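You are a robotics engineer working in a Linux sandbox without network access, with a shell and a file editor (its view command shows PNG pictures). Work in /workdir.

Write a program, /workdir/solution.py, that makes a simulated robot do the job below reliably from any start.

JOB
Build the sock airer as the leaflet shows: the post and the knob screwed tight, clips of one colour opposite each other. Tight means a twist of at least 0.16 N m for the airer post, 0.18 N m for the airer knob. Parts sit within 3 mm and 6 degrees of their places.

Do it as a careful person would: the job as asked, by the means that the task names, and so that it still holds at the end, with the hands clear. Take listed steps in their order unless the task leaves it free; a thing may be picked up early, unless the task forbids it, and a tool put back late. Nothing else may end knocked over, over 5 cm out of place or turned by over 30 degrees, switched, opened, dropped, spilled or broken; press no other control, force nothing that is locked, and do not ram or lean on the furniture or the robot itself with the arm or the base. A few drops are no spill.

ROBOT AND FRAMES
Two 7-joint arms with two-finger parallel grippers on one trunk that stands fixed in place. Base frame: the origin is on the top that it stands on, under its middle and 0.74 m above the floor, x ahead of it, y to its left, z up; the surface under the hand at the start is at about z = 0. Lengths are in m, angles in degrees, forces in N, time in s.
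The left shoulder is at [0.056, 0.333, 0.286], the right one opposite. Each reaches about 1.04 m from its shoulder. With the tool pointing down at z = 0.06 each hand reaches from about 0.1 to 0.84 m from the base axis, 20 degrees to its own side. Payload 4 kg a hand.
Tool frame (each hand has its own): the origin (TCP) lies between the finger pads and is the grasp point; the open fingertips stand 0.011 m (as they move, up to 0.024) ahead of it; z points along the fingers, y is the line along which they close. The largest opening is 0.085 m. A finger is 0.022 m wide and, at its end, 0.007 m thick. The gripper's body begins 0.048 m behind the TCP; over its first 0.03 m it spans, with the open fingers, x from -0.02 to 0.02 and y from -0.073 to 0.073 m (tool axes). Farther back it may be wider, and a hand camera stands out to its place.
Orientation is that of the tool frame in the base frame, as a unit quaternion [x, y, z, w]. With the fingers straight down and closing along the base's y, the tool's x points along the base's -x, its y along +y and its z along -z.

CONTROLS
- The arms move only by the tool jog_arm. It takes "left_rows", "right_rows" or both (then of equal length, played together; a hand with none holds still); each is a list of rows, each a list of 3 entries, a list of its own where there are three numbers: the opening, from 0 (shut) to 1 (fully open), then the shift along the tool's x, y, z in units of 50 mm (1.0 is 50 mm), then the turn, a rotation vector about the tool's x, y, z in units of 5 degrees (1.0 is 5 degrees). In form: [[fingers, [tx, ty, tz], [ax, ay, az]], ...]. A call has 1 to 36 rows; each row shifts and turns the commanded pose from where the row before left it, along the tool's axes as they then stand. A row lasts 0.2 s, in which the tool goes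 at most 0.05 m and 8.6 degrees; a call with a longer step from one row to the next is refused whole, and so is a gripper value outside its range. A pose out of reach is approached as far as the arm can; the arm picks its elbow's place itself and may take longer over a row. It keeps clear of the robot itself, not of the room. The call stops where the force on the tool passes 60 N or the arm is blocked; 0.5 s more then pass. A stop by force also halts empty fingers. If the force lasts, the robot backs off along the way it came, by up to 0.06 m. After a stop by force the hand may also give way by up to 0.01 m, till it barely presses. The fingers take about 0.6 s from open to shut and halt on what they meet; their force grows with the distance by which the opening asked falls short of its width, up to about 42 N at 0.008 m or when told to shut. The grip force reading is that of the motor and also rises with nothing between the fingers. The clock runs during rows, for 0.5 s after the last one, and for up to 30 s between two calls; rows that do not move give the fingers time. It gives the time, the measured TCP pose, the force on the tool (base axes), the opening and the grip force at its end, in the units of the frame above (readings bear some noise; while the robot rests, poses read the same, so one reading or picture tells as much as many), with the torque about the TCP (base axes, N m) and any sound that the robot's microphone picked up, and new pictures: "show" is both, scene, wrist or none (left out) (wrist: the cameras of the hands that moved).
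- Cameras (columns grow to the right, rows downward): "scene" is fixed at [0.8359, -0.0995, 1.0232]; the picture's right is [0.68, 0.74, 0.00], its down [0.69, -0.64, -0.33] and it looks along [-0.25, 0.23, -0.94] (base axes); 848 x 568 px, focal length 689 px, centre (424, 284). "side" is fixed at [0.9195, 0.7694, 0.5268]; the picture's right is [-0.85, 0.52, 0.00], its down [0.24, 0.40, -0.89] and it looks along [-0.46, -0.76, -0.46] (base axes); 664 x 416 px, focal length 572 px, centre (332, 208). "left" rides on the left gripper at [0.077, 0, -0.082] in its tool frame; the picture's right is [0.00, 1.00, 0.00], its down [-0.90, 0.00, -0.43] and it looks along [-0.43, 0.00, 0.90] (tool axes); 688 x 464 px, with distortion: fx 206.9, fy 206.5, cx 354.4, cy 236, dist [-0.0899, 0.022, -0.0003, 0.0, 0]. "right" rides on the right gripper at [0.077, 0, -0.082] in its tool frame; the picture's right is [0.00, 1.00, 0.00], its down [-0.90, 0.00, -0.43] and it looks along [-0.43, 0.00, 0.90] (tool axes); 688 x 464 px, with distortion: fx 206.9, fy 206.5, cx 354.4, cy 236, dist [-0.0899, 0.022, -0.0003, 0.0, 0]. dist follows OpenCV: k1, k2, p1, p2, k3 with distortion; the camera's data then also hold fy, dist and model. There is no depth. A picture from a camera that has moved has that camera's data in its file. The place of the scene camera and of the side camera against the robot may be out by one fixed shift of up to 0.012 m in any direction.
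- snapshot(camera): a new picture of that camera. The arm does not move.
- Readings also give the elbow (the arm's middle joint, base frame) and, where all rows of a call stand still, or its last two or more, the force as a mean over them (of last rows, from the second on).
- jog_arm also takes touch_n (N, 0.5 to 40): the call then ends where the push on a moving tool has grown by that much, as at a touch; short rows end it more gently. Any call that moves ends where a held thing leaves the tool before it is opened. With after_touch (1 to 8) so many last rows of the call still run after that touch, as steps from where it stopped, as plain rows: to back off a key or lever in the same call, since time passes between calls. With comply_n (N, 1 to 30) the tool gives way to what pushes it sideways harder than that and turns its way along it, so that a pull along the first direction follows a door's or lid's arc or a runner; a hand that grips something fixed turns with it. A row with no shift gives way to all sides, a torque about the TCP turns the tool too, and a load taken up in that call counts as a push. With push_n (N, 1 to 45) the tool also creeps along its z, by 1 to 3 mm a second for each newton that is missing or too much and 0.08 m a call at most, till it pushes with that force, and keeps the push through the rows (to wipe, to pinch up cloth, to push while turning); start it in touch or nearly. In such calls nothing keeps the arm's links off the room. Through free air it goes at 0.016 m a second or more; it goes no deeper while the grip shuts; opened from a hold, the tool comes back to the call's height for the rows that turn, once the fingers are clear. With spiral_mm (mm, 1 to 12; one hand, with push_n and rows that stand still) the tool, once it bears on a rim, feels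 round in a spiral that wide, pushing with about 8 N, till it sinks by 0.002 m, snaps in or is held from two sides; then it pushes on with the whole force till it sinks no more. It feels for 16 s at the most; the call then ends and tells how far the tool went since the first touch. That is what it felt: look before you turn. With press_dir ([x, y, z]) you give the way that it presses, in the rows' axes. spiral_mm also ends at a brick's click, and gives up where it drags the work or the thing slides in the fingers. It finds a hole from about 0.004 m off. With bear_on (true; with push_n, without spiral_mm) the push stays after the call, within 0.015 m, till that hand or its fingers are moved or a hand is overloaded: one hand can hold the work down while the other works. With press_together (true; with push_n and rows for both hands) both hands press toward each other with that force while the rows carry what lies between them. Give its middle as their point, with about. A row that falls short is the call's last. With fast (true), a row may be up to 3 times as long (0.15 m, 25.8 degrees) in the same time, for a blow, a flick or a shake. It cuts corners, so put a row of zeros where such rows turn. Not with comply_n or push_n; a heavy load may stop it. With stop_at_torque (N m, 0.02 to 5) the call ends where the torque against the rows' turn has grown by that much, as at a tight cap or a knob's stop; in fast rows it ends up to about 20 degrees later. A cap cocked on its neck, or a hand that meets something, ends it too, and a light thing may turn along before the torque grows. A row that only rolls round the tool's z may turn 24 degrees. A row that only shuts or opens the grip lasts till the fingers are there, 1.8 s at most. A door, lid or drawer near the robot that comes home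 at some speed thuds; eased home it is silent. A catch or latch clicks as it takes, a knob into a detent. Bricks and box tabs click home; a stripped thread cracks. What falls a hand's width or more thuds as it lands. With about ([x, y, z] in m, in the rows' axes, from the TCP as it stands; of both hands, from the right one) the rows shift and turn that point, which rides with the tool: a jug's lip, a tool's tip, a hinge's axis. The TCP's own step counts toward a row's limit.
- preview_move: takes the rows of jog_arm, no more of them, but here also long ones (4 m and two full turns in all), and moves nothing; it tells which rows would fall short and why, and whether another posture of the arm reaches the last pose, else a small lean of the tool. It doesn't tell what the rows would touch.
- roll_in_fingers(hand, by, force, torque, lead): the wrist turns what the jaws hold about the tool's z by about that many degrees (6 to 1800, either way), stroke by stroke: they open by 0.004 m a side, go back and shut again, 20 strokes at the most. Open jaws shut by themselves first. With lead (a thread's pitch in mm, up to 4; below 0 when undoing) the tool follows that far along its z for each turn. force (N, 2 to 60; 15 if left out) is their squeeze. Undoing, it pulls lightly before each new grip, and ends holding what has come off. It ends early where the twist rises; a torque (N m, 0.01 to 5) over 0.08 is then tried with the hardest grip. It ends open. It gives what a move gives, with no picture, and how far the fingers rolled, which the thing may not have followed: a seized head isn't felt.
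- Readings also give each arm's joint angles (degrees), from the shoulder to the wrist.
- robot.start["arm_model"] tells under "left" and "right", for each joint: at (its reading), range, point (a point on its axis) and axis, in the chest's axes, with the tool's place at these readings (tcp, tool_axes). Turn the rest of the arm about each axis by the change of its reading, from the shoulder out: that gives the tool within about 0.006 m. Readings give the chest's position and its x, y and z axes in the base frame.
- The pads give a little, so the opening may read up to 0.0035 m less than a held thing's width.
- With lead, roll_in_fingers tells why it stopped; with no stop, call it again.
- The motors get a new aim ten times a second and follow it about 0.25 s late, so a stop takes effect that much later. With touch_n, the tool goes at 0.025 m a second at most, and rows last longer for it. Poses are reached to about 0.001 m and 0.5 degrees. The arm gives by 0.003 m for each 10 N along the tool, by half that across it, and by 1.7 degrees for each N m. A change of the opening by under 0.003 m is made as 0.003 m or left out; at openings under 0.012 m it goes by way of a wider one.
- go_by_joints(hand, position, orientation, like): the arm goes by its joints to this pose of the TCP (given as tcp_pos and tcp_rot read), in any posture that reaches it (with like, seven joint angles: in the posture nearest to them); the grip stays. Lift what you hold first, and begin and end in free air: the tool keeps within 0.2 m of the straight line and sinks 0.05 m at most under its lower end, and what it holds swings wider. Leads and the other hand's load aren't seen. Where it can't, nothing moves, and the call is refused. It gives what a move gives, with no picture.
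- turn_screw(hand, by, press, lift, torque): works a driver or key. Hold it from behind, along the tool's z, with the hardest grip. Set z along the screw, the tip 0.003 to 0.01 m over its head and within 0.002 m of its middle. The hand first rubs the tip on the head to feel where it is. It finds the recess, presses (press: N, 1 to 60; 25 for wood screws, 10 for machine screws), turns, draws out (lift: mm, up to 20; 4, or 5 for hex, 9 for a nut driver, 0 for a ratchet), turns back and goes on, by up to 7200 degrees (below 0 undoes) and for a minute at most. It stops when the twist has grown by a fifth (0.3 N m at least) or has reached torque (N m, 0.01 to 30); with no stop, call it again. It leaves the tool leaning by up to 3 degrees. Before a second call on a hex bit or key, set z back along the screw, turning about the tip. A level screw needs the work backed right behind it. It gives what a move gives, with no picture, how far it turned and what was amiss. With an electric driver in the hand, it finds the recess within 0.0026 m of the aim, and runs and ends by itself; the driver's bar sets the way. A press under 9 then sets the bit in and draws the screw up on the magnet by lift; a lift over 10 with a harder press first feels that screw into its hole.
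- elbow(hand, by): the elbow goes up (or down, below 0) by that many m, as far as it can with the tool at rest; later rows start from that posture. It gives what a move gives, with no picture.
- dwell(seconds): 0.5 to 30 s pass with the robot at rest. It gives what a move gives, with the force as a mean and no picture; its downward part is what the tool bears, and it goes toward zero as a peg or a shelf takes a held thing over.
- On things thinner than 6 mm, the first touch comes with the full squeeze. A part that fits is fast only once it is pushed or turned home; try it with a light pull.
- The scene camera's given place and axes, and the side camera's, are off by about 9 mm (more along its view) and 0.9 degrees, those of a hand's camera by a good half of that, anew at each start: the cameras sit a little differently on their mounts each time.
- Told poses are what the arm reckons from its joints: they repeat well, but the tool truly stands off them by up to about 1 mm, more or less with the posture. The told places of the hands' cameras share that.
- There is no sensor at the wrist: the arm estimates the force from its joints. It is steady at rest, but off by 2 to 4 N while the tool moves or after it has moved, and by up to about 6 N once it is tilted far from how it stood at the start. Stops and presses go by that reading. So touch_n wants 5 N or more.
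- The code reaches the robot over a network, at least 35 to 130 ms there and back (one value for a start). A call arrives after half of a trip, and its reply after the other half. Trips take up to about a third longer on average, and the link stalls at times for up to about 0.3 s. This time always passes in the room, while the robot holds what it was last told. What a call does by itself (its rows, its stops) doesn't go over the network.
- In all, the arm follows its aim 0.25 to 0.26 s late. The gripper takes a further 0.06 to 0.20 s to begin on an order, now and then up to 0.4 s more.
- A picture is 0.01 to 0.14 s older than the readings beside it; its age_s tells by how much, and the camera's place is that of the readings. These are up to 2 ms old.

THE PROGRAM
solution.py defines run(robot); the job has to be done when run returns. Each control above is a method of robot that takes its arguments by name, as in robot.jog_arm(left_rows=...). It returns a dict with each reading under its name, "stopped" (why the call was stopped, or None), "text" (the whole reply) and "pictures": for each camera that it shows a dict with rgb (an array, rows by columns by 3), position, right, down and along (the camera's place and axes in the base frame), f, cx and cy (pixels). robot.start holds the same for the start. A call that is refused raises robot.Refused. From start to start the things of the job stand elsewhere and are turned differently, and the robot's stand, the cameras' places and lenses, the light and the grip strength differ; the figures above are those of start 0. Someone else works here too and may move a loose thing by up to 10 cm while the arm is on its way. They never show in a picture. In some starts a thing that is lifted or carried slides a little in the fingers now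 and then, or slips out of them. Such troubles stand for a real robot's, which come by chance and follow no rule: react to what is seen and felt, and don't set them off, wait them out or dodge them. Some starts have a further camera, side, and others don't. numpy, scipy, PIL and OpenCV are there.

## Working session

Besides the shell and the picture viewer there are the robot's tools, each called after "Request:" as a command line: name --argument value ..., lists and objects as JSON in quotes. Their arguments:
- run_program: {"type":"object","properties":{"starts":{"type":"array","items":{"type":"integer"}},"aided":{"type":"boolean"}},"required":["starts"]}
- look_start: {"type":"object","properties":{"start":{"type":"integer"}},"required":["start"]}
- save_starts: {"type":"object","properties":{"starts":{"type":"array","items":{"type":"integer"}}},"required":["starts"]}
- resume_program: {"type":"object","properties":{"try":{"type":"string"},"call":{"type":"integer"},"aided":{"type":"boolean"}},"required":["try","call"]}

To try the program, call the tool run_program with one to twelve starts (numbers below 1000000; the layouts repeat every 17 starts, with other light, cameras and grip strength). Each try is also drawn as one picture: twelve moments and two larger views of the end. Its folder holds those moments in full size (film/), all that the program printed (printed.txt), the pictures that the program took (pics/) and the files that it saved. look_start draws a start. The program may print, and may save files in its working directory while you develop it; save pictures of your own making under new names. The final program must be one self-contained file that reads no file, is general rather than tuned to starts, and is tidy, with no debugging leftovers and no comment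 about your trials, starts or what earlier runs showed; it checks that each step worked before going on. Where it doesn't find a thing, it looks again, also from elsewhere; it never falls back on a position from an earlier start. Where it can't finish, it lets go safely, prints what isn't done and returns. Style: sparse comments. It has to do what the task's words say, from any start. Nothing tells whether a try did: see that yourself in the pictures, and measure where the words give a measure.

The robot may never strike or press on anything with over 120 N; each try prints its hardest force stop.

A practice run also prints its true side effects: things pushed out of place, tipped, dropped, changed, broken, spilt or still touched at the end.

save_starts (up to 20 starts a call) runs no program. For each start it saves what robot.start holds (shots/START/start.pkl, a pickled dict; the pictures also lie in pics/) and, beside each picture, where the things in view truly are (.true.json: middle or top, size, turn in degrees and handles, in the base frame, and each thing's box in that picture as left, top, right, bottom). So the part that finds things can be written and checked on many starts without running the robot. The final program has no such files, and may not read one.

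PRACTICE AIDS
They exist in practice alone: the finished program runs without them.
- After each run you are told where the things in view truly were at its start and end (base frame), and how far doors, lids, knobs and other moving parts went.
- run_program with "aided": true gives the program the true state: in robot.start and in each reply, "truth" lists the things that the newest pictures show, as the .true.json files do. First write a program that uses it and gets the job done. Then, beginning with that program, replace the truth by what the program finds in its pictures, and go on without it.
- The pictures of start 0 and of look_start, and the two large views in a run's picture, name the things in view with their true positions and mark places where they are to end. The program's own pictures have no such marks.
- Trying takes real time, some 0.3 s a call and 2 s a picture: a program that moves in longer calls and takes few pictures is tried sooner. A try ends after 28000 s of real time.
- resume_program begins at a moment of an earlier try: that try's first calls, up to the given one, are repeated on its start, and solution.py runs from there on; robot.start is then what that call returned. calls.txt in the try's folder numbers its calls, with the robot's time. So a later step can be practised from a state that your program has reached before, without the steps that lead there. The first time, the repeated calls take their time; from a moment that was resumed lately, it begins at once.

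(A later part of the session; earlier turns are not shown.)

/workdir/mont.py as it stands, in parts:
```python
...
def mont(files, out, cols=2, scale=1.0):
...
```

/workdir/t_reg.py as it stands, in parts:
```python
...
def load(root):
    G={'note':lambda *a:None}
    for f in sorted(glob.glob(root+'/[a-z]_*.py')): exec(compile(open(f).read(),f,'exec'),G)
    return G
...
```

Request:
run_program --starts '[400,401,402,403,404,405,406,407,408,409,410,411]'

```text
start 400: the program ran to its end; ended at 1138 s after 596 calls; force stops 0; side effects: none; picture: runs/050_start400/film.png
truly, at the start (base frame, m): airer foot middle [0.497, -0.007, 0.021], turned -103.0 degrees; airer hub middle [0.491, -0.275, 0.014], turned -162.0 degrees; airer arm middle [0.614, 0.187, 0.07], turned 87.0 degrees; orange sock clip middle [0.619, 0.288, 0.047], turned 87.0 degrees; airer arm middle [0.558, 0.19, 0.07], turned 87.0 degrees; blue sock clip middle [0.507, 0.294, 0.047], turned 87.0 degrees; airer arm middle [0.502, 0.193, 0.07], turned 87.0 degrees; orange sock clip middle [0.563, 0.291, 0.047], turned 87.0 degrees; airer arm middle [0.446, 0.196, 0.07], turned 87.0 degrees; blue sock clip middle [0.452, 0.297, 0.047], turned 87.0 degrees; lock disc middle [0.599, -0.288, 0.009], turned -104.0 degrees; airer post middle [0.501, -0.341, 0.019], turned -18.0 degrees; airer knob middle [0.584, -0.375, 0.023], turned 90.0 degrees; sock airer leaflet middle [0.266, -0.136, 0.133], turned 90.0 degrees; airer arm tray middle [0.532, 0.233, 0.037], turned 87.0 degrees; airer post tray middle [0.524, -0.325, 0.009], turned 90.0 degrees
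truly, at the end (base frame, m): airer foot middle [0.497, -0.008, 0.021], turned -103.0 degrees; airer hub middle [0.497, -0.008, 0.128], turned -172.0 degrees; airer arm middle [0.489, 0.056, 0.134], turned 97.0 degrees; orange sock clip middle [0.485, 0.095, 0.121], turned 96.0 degrees; airer arm middle [0.433, -0.016, 0.134], turned -173.0 degrees; blue sock clip middle [0.599, 0.003, 0.121], turned 5.0 degrees; airer arm middle [0.504, -0.072, 0.134], turned -84.0 degrees; orange sock clip middle [0.509, -0.111, 0.121], turned 96.0 degrees; airer arm middle [0.561, -0.001, 0.134], turned 6.0 degrees; blue sock clip middle [0.394, -0.021, 0.121], turned 7.0 degrees; lock disc middle [0.497, -0.008, 0.153], turned -67.0 degrees; airer post middle [0.497, -0.008, 0.1], turned -73.0 degrees; airer knob middle [0.497, -0.008, 0.177], turned 96.0 degrees; airer post tray middle [0.524, -0.325, 0.009], turned 90.0 degrees; blue pyjama top middle [0.496, 0.729, 0.035], its own corners (two of the hem, then the upper outer ends) [[0.472, 0.789, 0.001], [0.519, 0.738, 0.001], [0.485, 0.623, 0.001], [0.457, 0.704, 0.001]], the middle of its top edge [0.475, 0.713, 0.077], 17% lying open; airer arm tray middle [0.533, 0.233, 0.037], turned 87.0 degrees
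The airer is built.

start 401: the program ran to its end; ended at 1184 s after 619 calls; force stops 0; side effects: none; picture: runs/050_start401/film.png
truly, at the start (base frame, m): airer foot middle [0.508, 0.032, 0.021], turned -63.0 degrees; airer hub middle [0.476, -0.198, 0.014], turned -166.0 degrees; airer arm middle [0.619, 0.283, 0.07], turned 96.0 degrees; orange sock clip middle [0.608, 0.384, 0.047], turned 96.0 degrees; airer arm middle [0.563, 0.278, 0.07], turned 96.0 degrees; blue sock clip middle [0.497, 0.372, 0.047], turned 96.0 degrees; airer arm middle [0.507, 0.272, 0.07], turned 96.0 degrees; orange sock clip middle [0.552, 0.378, 0.047], turned 96.0 degrees; airer arm middle [0.452, 0.266, 0.07], turned 96.0 degrees; blue sock clip middle [0.441, 0.366, 0.047], turned 96.0 degrees; lock disc middle [0.598, -0.179, 0.009], turned 93.0 degrees; airer post middle [0.494, -0.264, 0.019], turned 93.0 degrees; airer knob middle [0.604, -0.279, 0.023], turned 93.0 degrees; sock airer leaflet middle [0.238, -0.064, 0.133], turned 91.0 degrees; airer arm tray middle [0.531, 0.316, 0.037], turned 96.0 degrees; airer post tray middle [0.541, -0.232, 0.009], turned 93.0 degrees
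truly, at the end (base frame, m): airer foot middle [0.508, 0.031, 0.021], turned -63.0 degrees; airer hub middle [0.507, 0.031, 0.128], turned -169.0 degrees; airer arm middle [0.495, 0.095, 0.134], turned 101.0 degrees; orange sock clip middle [0.488, 0.133, 0.121], turned 101.0 degrees; airer arm middle [0.444, 0.018, 0.134], turned -169.0 degrees; blue sock clip middle [0.406, 0.011, 0.121], turned 13.0 degrees; airer arm middle [0.519, -0.033, 0.134], turned -79.0 degrees; orange sock clip middle [0.527, -0.07, 0.121], turned 102.0 degrees; airer arm middle [0.571, 0.043, 0.134], turned 11.0 degrees; blue sock clip middle [0.609, 0.05, 0.121], turned 9.0 degrees; lock disc middle [0.507, 0.032, 0.153], turned 117.0 degrees; airer post middle [0.508, 0.031, 0.1], turned -35.0 degrees; airer knob middle [0.508, 0.031, 0.177], turned 112.0 degrees; airer arm tray middle [0.531, 0.316, 0.037], turned 96.0 degrees; airer post tray middle [0.541, -0.232, 0.009], turned 93.0 degrees; thread tape reel middle [0.138, -0.507, 0.023], turned 90.0 degrees
The airer is built.

start 402: the program ran to its end; ended at 1135 s after 599 calls; force stops 0; side effects: none; picture: runs/050_start402/film.png
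truly, at the start (base frame, m): airer foot middle [0.507, -0.031, 0.021], turned -9.0 degrees; airer hub middle [0.493, -0.303, 0.014], turned -3.0 degrees; airer arm middle [0.608, 0.184, 0.07], turned 90.0 degrees; orange sock clip middle [0.608, 0.285, 0.047], turned 90.0 degrees; airer arm middle [0.552, 0.184, 0.07], turned 90.0 degrees; blue sock clip middle [0.496, 0.285, 0.047], turned 90.0 degrees; airer arm middle [0.496, 0.184, 0.07], turned 90.0 degrees; orange sock clip middle [0.552, 0.285, 0.047], turned 90.0 degrees; airer arm middle [0.44, 0.184, 0.07], turned 90.0 degrees; blue sock clip middle [0.44, 0.285, 0.047], turned 90.0 degrees; lock disc middle [0.592, -0.281, 0.009], turned 93.0 degrees; airer post middle [0.447, -0.367, 0.019], turned 64.0 degrees; airer knob middle [0.598, -0.38, 0.023], turned 93.0 degrees; airer arm tray middle [0.524, 0.225, 0.037], turned 90.0 degrees; sock airer leaflet middle [0.217, -0.048, 0.133], turned 86.0 degrees; airer post tray middle [0.535, -0.334, 0.009], turned 93.0 degrees
truly, at the end (base frame, m): airer foot middle [0.507, -0.031, 0.021], turned -10.0 degrees; airer hub middle [0.507, -0.031, 0.128], turned 2.0 degrees; airer arm middle [0.505, 0.033, 0.134], turned 92.0 degrees; orange sock clip middle [0.502, 0.071, 0.121], turned 92.0 degrees; airer arm middle [0.442, -0.033, 0.134], turned -178.0 degrees; blue sock clip middle [0.61, -0.028, 0.121], turned -178.0 degrees; airer arm middle [0.509, -0.096, 0.134], turned -88.0 degrees; orange sock clip middle [0.511, -0.135, 0.121], turned 92.0 degrees; airer arm middle [0.572, -0.03, 0.134], turned 2.0 degrees; blue sock clip middle [0.403, -0.034, 0.121], turned 2.0 degrees; lock disc middle [0.506, -0.031, 0.153], turned 125.0 degrees;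 airer post middle [0.507, -0.031, 0.1], turned -61.0 degrees; airer knob middle [0.507, -0.031, 0.177], turned 98.0 degrees; airer post tray middle [0.535, -0.334, 0.009], turned 93.0 degrees; blue pyjama top middle [0.496, 0.729, 0.035], its own corners (two of the hem, then the upper outer ends) [[0.472, 0.789, 0.001], [0.519, 0.738, 0.001], [0.485, 0.623, 0.001], [0.457, 0.704, 0.001]], the middle of its top edge [0.474, 0.713, 0.077], 17% lying open; airer arm tray middle [0.524, 0.225, 0.037], turned 90.0 degrees
The airer is built.

start 403: the program ran to its end; ended at 1134 s after 617 calls; force stops 0; side effects: none; picture: runs/050_start403/film.png
truly, at the start (base frame, m): airer foot middle [0.482, 0.066, 0.021], turned -65.0 degrees; airer hub middle [0.481, -0.137, 0.014], turned 91.0 degrees; airer arm middle [0.606, 0.31, 0.07], turned 90.0 degrees; orange sock clip middle [0.606, 0.411, 0.047], turned 90.0 degrees; airer arm middle [0.55, 0.31, 0.07], turned 90.0 degrees; blue sock clip middle [0.494, 0.411, 0.047], turned 90.0 degrees; airer arm middle [0.494, 0.31, 0.07], turned 90.0 degrees; orange sock clip middle [0.55, 0.411, 0.047], turned 90.0 degrees; airer arm middle [0.438, 0.31, 0.07], turned 90.0 degrees; blue sock clip middle [0.438, 0.411, 0.047], turned 90.0 degrees; lock disc middle [0.575, -0.134, 0.009], turned 56.0 degrees; airer post middle [0.512, -0.243, 0.019], turned 11.0 degrees; airer knob middle [0.6, -0.211, 0.019], turned 34.0 degrees; sock airer leaflet middle [0.222, -0.007, 0.133], turned 73.0 degrees; airer arm tray middle [0.522, 0.351, 0.037], turned 90.0 degrees; airer post tray middle [0.542, -0.186, 0.009], turned 91.0 degrees
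truly, at the end (base frame, m): airer foot middle [0.482, 0.065, 0.021], turned -82.0 degrees; airer hub middle [0.482, 0.066, 0.128], turned 103.0 degrees; airer arm middle [0.468, 0.129, 0.134], turned 102.0 degrees; orange sock clip middle [0.459, 0.167, 0.121], turned 103.0 degrees; airer arm middle [0.419, 0.052, 0.134], turned -168.0 degrees; blue sock clip middle [0.584, 0.089, 0.121], turned 12.0 degrees; airer arm middle [0.496, 0.003, 0.134], turned -78.0 degrees; orange sock clip middle [0.505, -0.035, 0.121], turned 103.0 degrees; airer arm middle [0.545, 0.08, 0.134], turned 13.0 degrees; blue sock clip middle [0.381, 0.043, 0.121], turned 13.0 degrees; lock disc middle [0.482, 0.066, 0.153], turned 83.0 degrees; airer post middle [0.482, 0.065, 0.1], turned -86.0 degrees; airer knob middle [0.482, 0.065, 0.177], turned -117.0 degrees; airer arm tray middle [0.522, 0.351, 0.037], turned 90.0 degrees; thread tape reel middle [0.138, -0.457, 0.023], turned 90.0 degrees; thread tape reel middle [0.14, -0.46, 0.008], turned 90.0 degrees
The airer is built.

start 404: the program ran to its end; ended at 1161 s after 648 calls; force stops 0; side effects: none; picture: runs/050_start404/film.png
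truly, at the start (base frame, m): airer foot middle [0.528, -0.095, 0.021], turned 163.0 degrees; airer hub middle [0.499, -0.369, 0.014], turned -84.0 degrees; airer arm middle [0.621, 0.138, 0.07], turned 99.0 degrees; orange sock clip middle [0.606, 0.238, 0.047], turned 99.0 degrees; airer arm middle [0.566, 0.13, 0.07], turned 99.0 degrees; blue sock clip middle [0.495, 0.222, 0.047], turned 99.0 degrees; airer arm middle [0.511, 0.121, 0.07], turned 99.0 degrees; orange sock clip middle [0.551, 0.23, 0.047], turned 99.0 degrees; airer arm middle [0.455, 0.113, 0.07], turned 99.0 degrees; blue sock clip middle [0.44, 0.213, 0.047], turned 99.0 degrees; lock disc middle [0.586, -0.329, 0.009], turned 98.0 degrees; airer post middle [0.554, -0.462, 0.019], turned 3.0 degrees; airer knob middle [0.6, -0.428, 0.023], turned 98.0 degrees; airer arm tray middle [0.532, 0.166, 0.037], turned 99.0 degrees; sock airer leaflet middle [0.223, 0.0, 0.133], turned 93.0 degrees; airer post tray middle [0.534, -0.388, 0.009], turned 98.0 degrees
truly, at the end (base frame, m): airer foot middle [0.527, -0.095, 0.021], turned 163.0 degrees; airer hub middle [0.527, -0.095, 0.128], turned -86.0 degrees; airer arm middle [0.523, -0.03, 0.134], turned 94.0 degrees; orange sock clip middle [0.52, 0.008, 0.121], turned 93.0 degrees; airer arm middle [0.462, -0.099, 0.134], turned -176.0 degrees; blue sock clip middle [0.629, -0.089, 0.121], turned -176.0 degrees; airer arm middle [0.531, -0.16, 0.134], turned -86.0 degrees; orange sock clip middle [0.534, -0.199, 0.121], turned 98.0 degrees; airer arm middle [0.591, -0.091, 0.134], turned 4.0 degrees; blue sock clip middle [0.424, -0.102, 0.121], turned 4.0 degrees; lock disc middle [0.527, -0.095, 0.153], turned 141.0 degrees; airer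 post middle [0.527, -0.095, 0.1], turned -60.0 degrees; airer knob middle [0.527, -0.095, 0.177], turned 114.0 degrees; airer post tray middle [0.534, -0.388, 0.009], turned 98.0 degrees; blue pyjama top middle [0.496, 0.679, 0.035], its own corners (two of the hem, then the upper outer ends) [[0.472, 0.739, 0.001], [0.519, 0.688, 0.001], [0.485, 0.573, 0.001], [0.457, 0.654, 0.001]], the middle of its top edge [0.474, 0.663, 0.077], 17% lying open; tap grease tub middle [0.12, 0.46, 0.02], turned 70.0 degrees
The airer is built.

start 405: the program ran to its end; ended at 1135 s after 612 calls; force stops 0; side effects: none; picture: runs/050_start405/film.png
truly, at the start (base frame, m): airer foot middle [0.474, -0.12, 0.021], turned 176.0 degrees; airer hub middle [0.464, -0.325, 0.014], turned 90.0 degrees; airer arm middle [0.62, 0.141, 0.07], turned 96.0 degrees; orange sock clip middle [0.609, 0.242, 0.047], turned 96.0 degrees; airer arm middle [0.565, 0.135, 0.07], turned 96.0 degrees; blue sock clip middle [0.498, 0.229, 0.047], turned 96.0 degrees; airer arm middle [0.509, 0.129, 0.07], turned 96.0 degrees; orange sock clip middle [0.553, 0.236, 0.047], turned 96.0 degrees; airer arm middle [0.453, 0.122, 0.07], turned 96.0 degrees; blue sock clip middle [0.442, 0.223, 0.047], turned 96.0 degrees; lock disc middle [0.559, -0.325, 0.009], turned -30.0 degrees; airer post middle [0.481, -0.43, 0.019], turned 11.0 degrees; airer knob middle [0.583, -0.439, 0.019], turned 82.0 degrees; airer arm tray middle [0.532, 0.173, 0.037], turned 96.0 degrees; sock airer leaflet middle [0.232, -0.062, 0.133], turned 100.0 degrees; airer post tray middle [0.524, -0.375, 0.009], turned 90.0 degrees
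truly, at the end (base frame, m): airer foot middle [0.474, -0.12, 0.021], turned 175.0 degrees; airer hub middle [0.474, -0.12, 0.128], turned 85.0 degrees; airer arm middle [0.48, -0.056, 0.134], turned 85.0 degrees; orange sock clip middle [0.483, -0.018, 0.121], turned 85.0 degrees; airer arm middle [0.41, -0.116, 0.134], turned 175.0 degrees; blue sock clip middle [0.576, -0.129, 0.121], turned 175.0 degrees; airer arm middle [0.469, -0.185, 0.134], turned -95.0 degrees; orange sock clip middle [0.467, -0.223, 0.121], turned 86.0 degrees; airer arm middle [0.539, -0.126, 0.134], turned -5.0 degrees; blue sock clip middle [0.371, -0.112, 0.121], turned -4.0 degrees; lock disc middle [0.475, -0.121, 0.153], turned -1.0 degrees; airer post middle [0.474, -0.12, 0.1], turned -70.0 degrees; airer knob middle [0.474, -0.12, 0.177], turned -109.0 degrees; airer post tray middle [0.524, -0.375, 0.009], turned 90.0 degrees; blue pyjama top middle [0.496, 0.679, 0.035], its own corners (two of the hem, then the upper outer ends) [[0.472, 0.739, 0.001], [0.519, 0.688, 0.001], [0.485, 0.573, 0.001], [0.457, 0.654, 0.001]], the middle of its top edge [0.474, 0.663, 0.077], 17% lying open; airer arm tray middle [0.532, 0.173, 0.037], turned 96.0 degrees
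The airer is built.

start 406: the program ran to its end; ended at 1166 s after 640 calls; force stops 0; side effects: none; picture: runs/050_start406/film.png
truly, at the start (base frame, m): airer foot middle [0.441, 0.117, 0.021], turned 54.0 degrees; airer hub middle [0.401, -0.16, 0.014], turned -11.0 degrees; airer arm middle [0.566, 0.33, 0.07], turned 84.0 degrees; orange sock clip middle [0.577, 0.431, 0.047], turned 84.0 degrees; airer arm middle [0.51, 0.336, 0.07], turned 84.0 degrees; blue sock clip middle [0.465, 0.443, 0.047], turned 84.0 degrees; airer arm middle [0.455, 0.342, 0.07], turned 84.0 degrees; orange sock clip middle [0.521, 0.437, 0.047], turned 84.0 degrees; airer arm middle [0.399, 0.348, 0.07], turned 84.0 degrees; blue sock clip middle [0.409, 0.449, 0.047], turned 84.0 degrees; lock disc middle [0.504, -0.135, 0.009], turned -107.0 degrees; airer post middle [0.475, -0.2, 0.019], turned -136.0 degrees; airer knob middle [0.534, -0.225, 0.023], turned 90.0 degrees; airer arm tray middle [0.487, 0.38, 0.037], turned 84.0 degrees; sock airer leaflet middle [0.175, 0.02, 0.133], turned 95.0 degrees; airer post tray middle [0.474, -0.175, 0.009], turned 90.0 degrees
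truly, at the end (base frame, m): airer foot middle [0.44, 0.116, 0.021], turned 44.0 degrees; airer hub middle [0.441, 0.116, 0.128], turned 6.0 degrees; airer arm middle [0.434, 0.18, 0.134], turned 96.0 degrees; orange sock clip middle [0.43, 0.219, 0.121], turned 96.0 degrees; airer arm middle [0.376, 0.109, 0.134], turned -174.0 degrees; blue sock clip middle [0.543, 0.127, 0.121], turned 8.0 degrees; airer arm middle [0.448, 0.052, 0.134], turned -84.0 degrees; orange sock clip middle [0.452, 0.014, 0.121], turned -84.0 degrees; airer arm middle [0.505, 0.123, 0.134], turned 6.0 degrees; blue sock clip middle [0.337, 0.105, 0.121], turned 6.0 degrees; lock disc middle [0.44, 0.117, 0.153], turned -96.0 degrees; airer post middle [0.44, 0.116, 0.1], turned -80.0 degrees; airer knob middle [0.44, 0.116, 0.177], turned 85.0 degrees; airer arm tray middle [0.486, 0.38, 0.037], turned 84.0 degrees; airer post tray middle [0.474, -0.175, 0.009], turned 90.0 degrees; thread tape reel middle [0.088, -0.457, 0.023], turned 90.0 degrees
The airer is built.

start 407: the program ran to its end; ended at 1140 s after 623 calls; force stops 0; side effects: none; picture: runs/050_start407/film.png
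truly, at the start (base frame, m): airer foot middle [0.49, 0.07, 0.021], turned -45.0 degrees; airer hub middle [0.445, -0.15, 0.014], turned 41.0 degrees; airer arm middle [0.603, 0.318, 0.07], turned 87.0 degrees; orange sock clip middle [0.608, 0.419, 0.047], turned 87.0 degrees; airer arm middle [0.547, 0.321, 0.07], turned 87.0 degrees; blue sock clip middle [0.496, 0.425, 0.047], turned 87.0 degrees; airer arm middle [0.491, 0.324, 0.07], turned 87.0 degrees; orange sock clip middle [0.552, 0.422, 0.047], turned 87.0 degrees; airer arm middle [0.435, 0.327, 0.07], turned 87.0 degrees; blue sock clip middle [0.44, 0.428, 0.047], turned 87.0 degrees; lock disc middle [0.584, -0.125, 0.009], turned 90.0 degrees; airer post middle [0.472, -0.244, 0.019], turned 4.0 degrees; airer knob middle [0.579, -0.212, 0.019], turned -101.0 degrees; airer post tray middle [0.524, -0.175, 0.009], turned 90.0 degrees; airer arm tray middle [0.521, 0.364, 0.037], turned 87.0 degrees; thread tape reel middle [0.138, -0.457, 0.023], turned 90.0 degrees
truly, at the end (base frame, m): airer foot middle [0.49, 0.07, 0.021], turned -45.0 degrees; airer hub middle [0.49, 0.07, 0.128], turned 101.0 degrees; airer arm middle [0.477, 0.133, 0.134], turned 102.0 degrees; orange sock clip middle [0.508, -0.032, 0.121], turned 102.0 degrees; airer arm middle [0.426, 0.058, 0.134], turned -169.0 degrees; blue sock clip middle [0.387, 0.05, 0.121], turned 12.0 degrees; airer arm middle [0.501, 0.006, 0.134], turned -80.0 degrees; orange sock clip middle [0.469, 0.17, 0.121], turned 102.0 degrees; airer arm middle [0.553, 0.082, 0.134], turned 11.0 degrees; blue sock clip middle [0.591, 0.088, 0.121], turned 10.0 degrees; lock disc middle [0.489, 0.069, 0.153], turned 118.0 degrees; airer post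 middle [0.49, 0.07, 0.1], turned -59.0 degrees; airer knob middle [0.49, 0.07, 0.177], turned -115.0 degrees; airer arm tray middle [0.521, 0.364, 0.037], turned 87.0 degrees; thread tape reel middle [0.138, -0.457, 0.023], turned 90.0 degrees; thread tape reel middle [0.14, -0.46, 0.008], turned 90.0 degrees
The airer is built.

start 408: the program ran to its end; ended at 1135 s after 610 calls; force stops 0; side effects: none; picture: runs/050_start408/film.png
truly, at the start (base frame, m): airer foot middle [0.487, 0.071, 0.021], turned 154.0 degrees; airer hub middle [0.474, -0.193, 0.014], turned -112.0 degrees; airer arm middle [0.599, 0.263, 0.07], turned 86.0 degrees; orange sock clip middle [0.607, 0.364, 0.047], turned 86.0 degrees; airer arm middle [0.543, 0.267, 0.07], turned 86.0 degrees; blue sock clip middle [0.495, 0.372, 0.047], turned 86.0 degrees; airer arm middle [0.488, 0.271, 0.07], turned 86.0 degrees; orange sock clip middle [0.551, 0.368, 0.047], turned 86.0 degrees; airer arm middle [0.432, 0.275, 0.07], turned 86.0 degrees; blue sock clip middle [0.439, 0.376, 0.047], turned 86.0 degrees; lock disc middle [0.584, -0.175, 0.009], turned 90.0 degrees; airer post middle [0.521, -0.313, 0.019], turned 11.0 degrees; airer knob middle [0.584, -0.275, 0.023], turned 90.0 degrees; airer arm tray middle [0.518, 0.31, 0.037], turned 86.0 degrees; sock airer leaflet middle [0.223, -0.043, 0.133], turned 94.0 degrees; airer post tray middle [0.524, -0.225, 0.009], turned 90.0 degrees
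truly, at the end (base frame, m): airer foot middle [0.487, 0.071, 0.021], turned 154.0 degrees; airer hub middle [0.487, 0.072, 0.128], turned -77.0 degrees; airer arm middle [0.473, 0.135, 0.134], turned 103.0 degrees; orange sock clip middle [0.51, -0.029, 0.121], turned 104.0 degrees; airer arm middle [0.424, 0.057, 0.134], turned -167.0 degrees; blue sock clip middle [0.588, 0.095, 0.121], turned 12.0 degrees; airer arm middle [0.502, 0.008, 0.134], turned -77.0 degrees; orange sock clip middle [0.464, 0.173, 0.121], turned 103.0 degrees; airer arm middle [0.55, 0.086, 0.134], turned 13.0 degrees; blue sock clip middle [0.386, 0.048, 0.121], turned 14.0 degrees; lock disc middle [0.486, 0.071, 0.153], turned 122.0 degrees; airer post middle [0.487, 0.071, 0.1], turned -69.0 degrees; airer knob middle [0.487, 0.071, 0.177], turned 102.0 degrees; airer arm tray middle [0.518, 0.31, 0.037], turned 86.0 degrees; airer post tray middle [0.524, -0.225, 0.009], turned 90.0 degrees; blue pyjama top middle [0.496, 0.829, 0.035], its own corners (two of the hem, then the upper outer ends) [[0.472, 0.889, 0.001], [0.519, 0.838, 0.001], [0.485, 0.723, 0.001], [0.457, 0.804, 0.001]], the middle of its top edge [0.475, 0.813, 0.077], 17% lying open
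The airer is built.

start 409: the program ran to its end; ended at 1189 s after 615 calls; force stops 0; side effects: none; picture: runs/050_start409/film.png
truly, at the start (base frame, m): airer foot middle [0.462, -0.037, 0.021], turned -161.0 degrees; airer hub middle [0.467, -0.299, 0.014], turned 88.0 degrees; airer arm middle [0.605, 0.177, 0.07], turned 89.0 degrees; orange sock clip middle [0.607, 0.278, 0.047], turned 89.0 degrees; airer arm middle [0.549, 0.178, 0.07], turned 89.0 degrees; blue sock clip middle [0.495, 0.28, 0.047], turned 89.0 degrees; airer arm middle [0.493, 0.179, 0.07], turned 89.0 degrees; orange sock clip middle [0.551, 0.279, 0.047], turned 89.0 degrees; airer arm middle [0.437, 0.18, 0.07], turned 89.0 degrees; blue sock clip middle [0.439, 0.281, 0.047], turned 89.0 degrees; lock disc middle [0.555, -0.305, 0.009], turned 65.0 degrees; airer post middle [0.476, -0.433, 0.019], turned -20.0 degrees; airer knob middle [0.593, -0.373, 0.019], turned -122.0 degrees; airer arm tray middle [0.522, 0.219, 0.037], turned 89.0 degrees; sock airer leaflet middle [0.214, 0.023, 0.133], turned 95.0 degrees; airer post tray middle [0.525, -0.351, 0.009], turned 88.0 degrees
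truly, at the end (base frame, m): airer foot middle [0.461, -0.037, 0.021], turned -174.0 degrees; airer hub middle [0.461, -0.038, 0.128], turned 92.0 degrees; airer arm middle [0.459, 0.027, 0.134], turned 92.0 degrees; orange sock clip middle [0.458, 0.066, 0.121], turned 92.0 degrees; airer arm middle [0.396, -0.04, 0.134], turned -178.0 degrees; blue sock clip middle [0.564, -0.034, 0.121], turned 1.0 degrees; airer arm middle [0.464, -0.102, 0.134], turned -88.0 degrees; orange sock clip middle [0.465, -0.14, 0.121], turned 94.0 degrees; airer arm middle [0.526, -0.035, 0.134], turned 2.0 degrees; blue sock clip middle [0.357, -0.042, 0.121], turned 2.0 degrees; lock disc middle [0.461, -0.038, 0.153], turned 99.0 degrees; airer post middle [0.461, -0.037, 0.1], turned -94.0 degrees; airer knob middle [0.461, -0.038, 0.177], turned 161.0 degrees; airer post tray middle [0.525, -0.351, 0.009], turned 88.0 degrees; blue pyjama top middle [0.496, 0.729, 0.035], its own corners (two of the hem, then the upper outer ends) [[0.472, 0.789, 0.001], [0.519, 0.738, 0.001], [0.485, 0.623, 0.001], [0.457, 0.704, 0.001]], the middle of its top edge [0.474, 0.713, 0.077], 17% lying open; airer arm tray middle [0.522, 0.219, 0.037], turned 89.0 degrees
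The airer is built.

start 410: the program ran to its end; ended at 1126 s after 607 calls; force stops 0; side effects: none; picture: runs/050_start410/film.png
truly, at the start (base frame, m): airer foot middle [0.461, -0.013, 0.021], turned -174.0 degrees; airer hub middle [0.414, -0.225, 0.014], turned 90.0 degrees; airer arm middle [0.562, 0.24, 0.07], turned 91.0 degrees; orange sock clip middle [0.561, 0.341, 0.047], turned 91.0 degrees; airer arm middle [0.506, 0.239, 0.07], turned 91.0 degrees; blue sock clip middle [0.449, 0.34, 0.047], turned 91.0 degrees; airer arm middle [0.45, 0.239, 0.07], turned 91.0 degrees; orange sock clip middle [0.505, 0.341, 0.047], turned 91.0 degrees; airer arm middle [0.394, 0.238, 0.07], turned 91.0 degrees; blue sock clip middle [0.393, 0.34, 0.047], turned 91.0 degrees; lock disc middle [0.534, -0.225, 0.009], turned 90.0 degrees; airer post middle [0.485, -0.284, 0.019], turned 110.0 degrees; airer knob middle [0.534, -0.325, 0.023], turned 90.0 degrees; airer arm tray middle [0.477, 0.281, 0.037], turned 91.0 degrees; sock airer leaflet middle [0.2, 0.005, 0.133], turned 82.0 degrees; airer post tray middle [0.474, -0.275, 0.009], turned 90.0 degrees
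truly, at the end (base frame, m): airer foot middle [0.459, -0.013, 0.021], turned -177.0 degrees; airer hub middle [0.459, -0.013, 0.128], turned 97.0 degrees; airer arm middle [0.452, 0.051, 0.134], turned 97.0 degrees; orange sock clip middle [0.447, 0.09, 0.121], turned 97.0 degrees; airer arm middle [0.395, -0.02, 0.134], turned -174.0 degrees; blue sock clip middle [0.561, 0.0, 0.121], turned 9.0 degrees; airer arm middle [0.466, -0.077, 0.134], turned -83.0 degrees; orange sock clip middle [0.471, -0.115, 0.121], turned 97.0 degrees; airer arm middle [0.523, -0.005, 0.134], turned 7.0 degrees; blue sock clip middle [0.356, -0.024, 0.121], turned 6.0 degrees; lock disc middle [0.459, -0.013, 0.153], turned 122.0 degrees; airer post middle [0.459, -0.013, 0.1], turned -72.0 degrees; airer knob middle [0.459, -0.013, 0.177], turned 105.0 degrees; airer arm tray middle [0.477, 0.281, 0.037], turned 91.0 degrees; airer post tray middle [0.474, -0.273, 0.009], turned 90.0 degrees; blue pyjama top middle [0.446, 0.779, 0.035], its own corners (two of the hem, then the upper outer ends) [[0.422, 0.839, 0.001], [0.469, 0.788, 0.001], [0.435, 0.673, 0.001], [0.407, 0.754, 0.001]], the middle of its top edge [0.424, 0.763, 0.077], 17% lying open
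The airer is built.

start 411: the program ran to its end; ended at 1215 s after 663 calls; force stops 0; side effects: none; picture: runs/050_start411/film.png
truly, at the start (base frame, m): airer foot middle [0.469, -0.014, 0.021], turned -152.0 degrees; airer hub middle [0.467, -0.287, 0.014], turned 117.0 degrees; airer arm middle [0.608, 0.184, 0.07], turned 90.0 degrees; orange sock clip middle [0.608, 0.285, 0.047], turned 90.0 degrees; airer arm middle [0.552, 0.184, 0.07], turned 90.0 degrees; blue sock clip middle [0.496, 0.285, 0.047], turned 90.0 degrees; airer arm middle [0.496, 0.184, 0.07], turned 90.0 degrees; orange sock clip middle [0.552, 0.285, 0.047], turned 90.0 degrees; airer arm middle [0.44, 0.184, 0.07], turned 90.0 degrees; blue sock clip middle [0.44, 0.285, 0.047], turned 90.0 degrees; lock disc middle [0.597, -0.267, 0.009], turned 175.0 degrees; airer post middle [0.48, -0.404, 0.019], turned 156.0 degrees; airer knob middle [0.595, -0.35, 0.019], turned -124.0 degrees; airer arm tray middle [0.524, 0.225, 0.037], turned 90.0 degrees; sock airer leaflet middle [0.216, 0.008, 0.133], turned 83.0 degrees; airer post tray middle [0.526, -0.326, 0.009], turned 83.0 degrees
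truly, at the end (base frame, m): airer foot middle [0.469, -0.013, 0.021], turned -157.0 degrees; airer hub middle [0.469, -0.013, 0.128], turned 176.0 degrees; airer arm middle [0.474, 0.052, 0.134], turned 87.0 degrees; orange sock clip middle [0.475, 0.09, 0.121], turned 90.0 degrees; airer arm middle [0.405, -0.009, 0.134], turned 177.0 degrees; blue sock clip middle [0.572, -0.019, 0.121], turned 178.0 degrees; airer arm middle [0.465, -0.077, 0.134], turned -94.0 degrees; orange sock clip middle [0.462, -0.116, 0.121], turned 86.0 degrees; airer arm middle [0.534, -0.017, 0.134], turned -4.0 degrees; blue sock clip middle [0.367, -0.006, 0.121], turned -15.0 degrees; lock disc middle [0.469, -0.014, 0.153], turned -173.0 degrees; airer post middle [0.469, -0.013, 0.1], turned -74.0 degrees; airer knob middle [0.469, -0.013, 0.177], turned -113.0 degrees; airer post tray middle [0.528, -0.329, 0.009], turned 82.0 degrees; blue pyjama top middle [0.496, 0.729, 0.035], its own corners (two of the hem, then the upper outer ends) [[0.472, 0.789, 0.001], [0.519, 0.738, 0.001], [0.485, 0.623, 0.001], [0.457, 0.704, 0.001]], the middle of its top edge [0.475, 0.713, 0.077], 17% lying open; airer arm tray middle [0.524, 0.225, 0.037], turned 90.0 degrees
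The airer is built.
```

View /workdir/runs/050_start411/film.png

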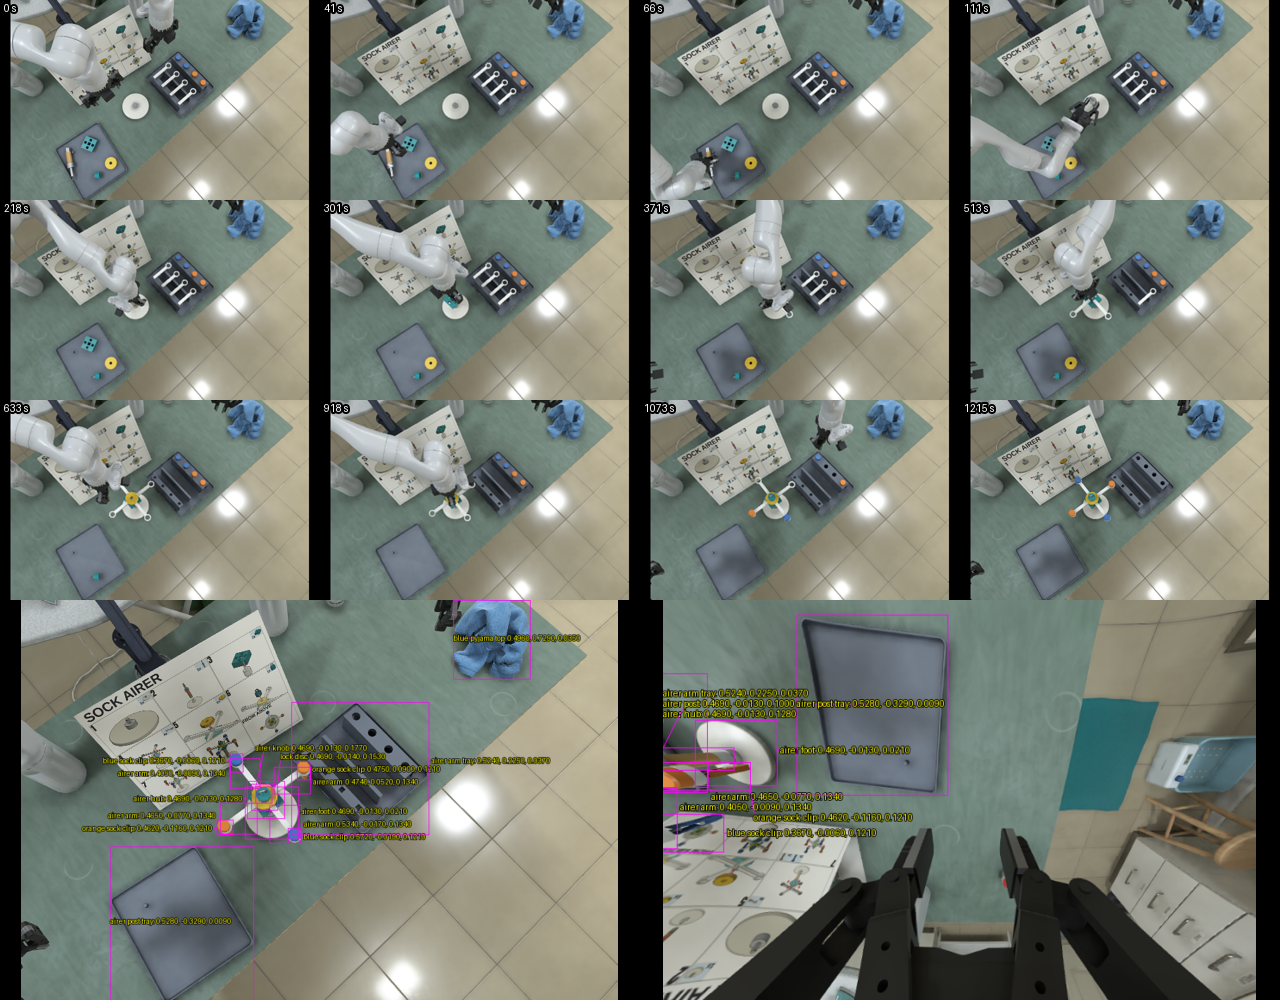

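```bash
cd /workdir; ls runs/050_start411 runs/050_start411/pics | head -20; ls runs/050_start411/pics | wc -l; tail -130 runs/050_start411/calls.txt | cut -c1-150 | head -5; cat src/b_parts.py; cat t_pics.py
```

```text
runs/050_start411:
calls.txt
film
film.png
pics
printed.txt
solution.py

runs/050_start411/pics:
000_left.json
000_left.png
000_right.json
000_right.png
000_scene.json
000_scene.png
000_side.json
000_side.png
007_right.json
007_right.png
011_right.json
256
534 1001.6 s jog_arm
535 1002.5 s jog_arm
536 1004.1 s jog_arm
537 1005.3 s dwell
538 1005.3 s snapshot


# ---------------------------------------------------------------- the parts, z up from their bottom

FLOOR, RIM, RACK = 4, 17, 74
BOSS, STUD_TOP, COLLAR, ARM_TOP, DISC_TOP, POST_TOP, KNOB_TOP = 28, 42, 118, 148, 158, 172, 197  # once built
SOCKET, EYE = 18, 85

FOOT_PROFILE = [(62, 0), (64, 2), (64, 11.5), (61, 14.5), (14, 16.5), (14, BOSS)]
POST_PROFILE = [(10.5, 0), (11, 0.5), (11, 68.2), (14.8, 68.2), (14.8, 88.5), (13.5, 90), (6, 90), (6, 126.7),
                (4.7, 128), (3.7, 128), (3.7, 144)]
CAP_PROFILE = [(12.9, 66), (13, 75.7), (11, 78)]

FOOT = Shape().lathe(*FOOT_PROFILE, (4.7, BOSS), (4.7, STUD_TOP)).ring(14, BOSS)
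POST = Shape().lathe(*POST_PROFILE).ring(11, 18)
HUB = Shape().box((-28, -28, 0), (28, 28, 20)).square(0, 0, 20, 28).square(0, 0, 20, 6.3)
ARM = Shape().box((-6, -6.5, 18), (74, 6.5, 28)).box((-5, -5, 0), (5, 5, 18)).lathe((14, 18), (14, 28), x=EYE)
ARM.ring(9.5, 28, EYE).line((-6, -6.5, 28), (-6, 6.5, 28))
DISC = Shape().lathe((26.8, 0), (26.8, 8.8), (26, 10)).ring(6.25, 10)
KNOB = Shape().lathe((14.5, 0), (15.1, 2.5), (14.9, 19), (13.1, 21)).ring(13.1, 21)
CAP = Shape().lathe(*CAP_PROFILE)
RAIL = Shape()  # the stretch of the rack on both sides of a clip
CLIP = Shape().lathe(*CAP_PROFILE).ring(10.8, 78.2).box((-3.2, -4.8, 1.7), (3.2, 4.8, 50))
CLIP.loop([(3.2, 4.8, 1.7), (-3.2, 4.8, 1.7), (-3.2, -4.8, 1.7), (3.2, -4.8, 1.7)])
for side in (-1, 1):
    HUB.square(SOCKET * side, 0, 20, 5.3).square(0, SOCKET * side, 20, 5.3)
    ARM.line((-6, 6.5 * side, 28), (72, 6.5 * side, 28))
    for y in (-4.8, 4.8):
        CLIP.line((3.2 * side, y, 1.7), (6.4 * side, y, 45), 4.0)
    RAIL.line((-70, 21.7 * side, 66), (70, 21.7 * side, 66)).ring(10, 66, 56 * side).ring(10.8, 78.2, 56 * side)
ARM_SEATS = [yaw(-90 * number) @ shift(SOCKET, 0, ARM_TOP - 28) for number in range(4)]


def cross_of(arm_seats):
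    """The lock disc and the arms under it, as one shape that stands on the table."""
    shape = Shape().lathe((26.8, ARM_TOP), (26.8, DISC_TOP - 1.2), (26, DISC_TOP))
    for seat in arm_seats:
        shape.join(ARM, seat)
    return shape
# skews from the program's own pictures of a single-file run: t_pics.py DIR x y
import sys,json
from dv import *
class H: pass
def pview(f):
    p=json.load(open(f[:-4]+'.json')); p['rgb']=cv2.imread(f)[:,:,::-1].copy()
    h=H(); h.joints=np.zeros(7); h.pose_at=lambda q:np.eye(4); h.errors=np.zeros(13); h.gap=44
    h.bracket=frame((77,0,-82),Rotation.from_matrix(np.array([[0,1,0],[-.9,0,-.43],[-.43,0,.9]]).T).as_matrix())
    return View(p,h)
def skews(v,xy):
    bestp=(None,0)
    for hd in range(0,90,15):
        for dz in (-10,-5,0,5,10):
            r=fit(CROSS,place(xy,dz,hd),[v],(9,9,9,0,0,9),(8,8,3,0,0,8))
            if r[1]>bestp[1]: bestp=r
    base=bestp[0]; among=[(DISC,base@shift(z=ARM_TOP)),(KNOB,base@shift(z=DISC_TOP))]+[(ARM,base@s) for s in ARM_SEATS]
    hub,s=fit(HUB,base@shift(z=COLLAR),[v],(2,2,.7,0,0,6),(2,2,0,0,0,5),among=among); base=hub@shift(z=-COLLAR)
    out=[]
    for seat in ARM_SEATS:
        p,t=fit(ARM,base@seat,[v],(.4,.4,.5,0,0,9),(0,0,0,0,0,10),among=among[:2]); out.append((round(bearing((base@seat)[:2,0])),round(wrap(bearing(p[:2,0])-bearing((base@seat)[:2,0])),1)))
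    return base[:3,3].round(1),round(s,2),sorted(out)
if __name__=='__main__':
    d=sys.argv[1]; xy=list(map(float,sys.argv[2:4]))
    for n in sys.argv[4:]:
        f=glob.glob(f'{d}/pics/{n}_*.png')[0]; print(n,*skews(pview(f),xy))
```

```bash
cd /workdir; python3 - <<'E'
import glob,json,numpy as np,re
for f in sorted(glob.glob('runs/050_start411/pics/*_left.json')):
    n=int(f.split('/')[-1][:3])
    if n>440:
        p=json.load(open(f)); print(n,np.round(np.array(p['position'])*1000),np.round(p['along'],2),round(np.degrees(np.arctan2(p['right'][1],p['right'][0]))))
E
cat mont.py
```

```text
543 [467. -11. 325.] [-0.21 -0.38 -0.9 ] -30
547 [539. 266. 316.] [-0.43  0.06 -0.9 ] -98
551 [497. 269. 225.] [-0.    0.43 -0.9 ] -180
556 [457. 219. 207.] [ 0.22  0.37 -0.9 ] 149
565 [574. -19. 390.] [-0.36  0.25 -0.9 ] -125
570 [636. -61. 326.] [-0.35  0.24 -0.91] -124
573 [635. -62. 326.] [-0.35  0.24 -0.91] -125
579 [636. -63. 255.] [-0.36  0.24 -0.9 ] -125
585 [521. -16. 343.] [-0.37  0.22 -0.9 ] -120
589 [538. 266. 316.] [-0.43  0.06 -0.9 ] -98
593 [552. 268. 224.] [-0.    0.43 -0.9 ] -180
599 [607. 232. 208.] [-0.31  0.3  -0.9 ] -134
607 [ 464. -115.  389.] [-0.3   0.32 -0.9 ] -139
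612 [ 513. -173.  324.] [-0.28  0.32 -0.9 ] -138
618 [ 513. -174.  254.] [-0.28  0.32 -0.9 ] -138
624 [466. -63. 344.] [-0.3  0.3 -0.9] -135
629 [540. 265. 316.] [-0.43  0.06 -0.9 ] -98
633 [442. 268. 224.] [-0.    0.43 -0.9 ] -180
638 [495. 340. 208.] [-0.3  -0.31 -0.9 ] -44
646 [367.  -6. 390.] [-0.29  0.32 -0.9 ] -138
651 [418. -63. 326.] [-0.29  0.32 -0.9 ] -138
658 [419. -63. 256.] [-0.29  0.32 -0.9 ] -138
664 [418.  -8. 343.] [-0.3  0.3 -0.9] -135
668 [538. 266. 315.] [-0.43  0.06 -0.9 ] -98
672 [608. 270. 225.] [-0.01  0.43 -0.9 ] -180
677 [677. 251. 208.] [-0.38  0.19 -0.9 ] -117
685 [477.  91. 389.] [-0.37  0.22 -0.9 ] -120
690 [542.  51. 325.] [-0.37  0.22 -0.9 ] -120
697 [542.  50. 254.] [-0.37  0.23 -0.9 ] -121
703 [473.  40. 343.] [-0.37  0.21 -0.9 ] -120
706 [521. -15. 344.] [-0.37  0.21 -0.9 ] -120
709 [467. -64. 344.] [-0.38  0.22 -0.9 ] -120
712 [418. -10. 344.] [-0.37  0.21 -0.9 ] -120
import sys, cv2, numpy as np
def mont(files, out, cols=2, scale=1.0):
    ims=[cv2.imread(f) if isinstance(f,str) else f for f in files]
    h=max(i.shape[0] for i in ims); w=max(i.shape[1] for i in ims)
    rows=(len(ims)+cols-1)//cols
    M=np.zeros((rows*h,cols*w,3),np.uint8)
    for k,i in enumerate(ims):
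        M[(k//cols)*h:(k//cols)*h+i.shape[0],(k%cols)*w:(k%cols)*w+i.shape[1]]=i
    if scale!=1: M=cv2.resize(M,None,fx=scale,fy=scale,interpolation=cv2.INTER_AREA if scale<1 else cv2.INTER_CUBIC)
    cv2.imwrite(out,M)
if __name__=='__main__':
    mont(sys.argv[4:],sys.argv[1],int(sys.argv[2]),float(sys.argv[3]))
```

```bash
cd /workdir; P=runs/050_start411/pics; python3 - <<'E'
import cv2,numpy as np
from mont import mont
P='runs/050_start411/pics/'
ims=[]
for n in (633,638,646,651,658,664):
    i=cv2.imread(P+f'{n}_left.png')[60:400,130:580]; cv2.putText(i,str(n),(5,20),0,.7,(0,0,255),2); ims.append(i)
mont(ims,'view/a.png',3,1.15)
E
sed -n 632,666p runs/050_start411/calls.txt
```

```text
632 1162.3 s jog_arm
633 1164.4 s jog_arm
634 1165.6 s dwell
635 1165.7 s snapshot
636 1167.9 s jog_arm
637 1169.6 s jog_arm
638 1172.2 s jog_arm
639 1173.3 s dwell
640 1173.4 s snapshot
641 1176.6 s jog_arm
642 1180.8 s jog_arm
643 1188.5 s jog_arm
644 1192.1 s jog_arm
645 1193.3 s dwell
646 1193.3 s snapshot
647 1194.9 s jog_arm
648 1196.2 s jog_arm
649 1197.2 s jog_arm
650 1198.4 s jog_arm
651 1199.5 s dwell
652 1199.6 s snapshot
653 1202.2 s jog_arm
654 1203.4 s dwell
655 1203.5 s snapshot
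656 1206.2 s jog_arm
657 1207.3 s dwell
658 1207.4 s snapshot
659 1209.0 s jog_arm
660 1210.1 s dwell
661 1210.2 s snapshot
662 1211.5 s jog_arm
663 1214.9 s jog_arm
```

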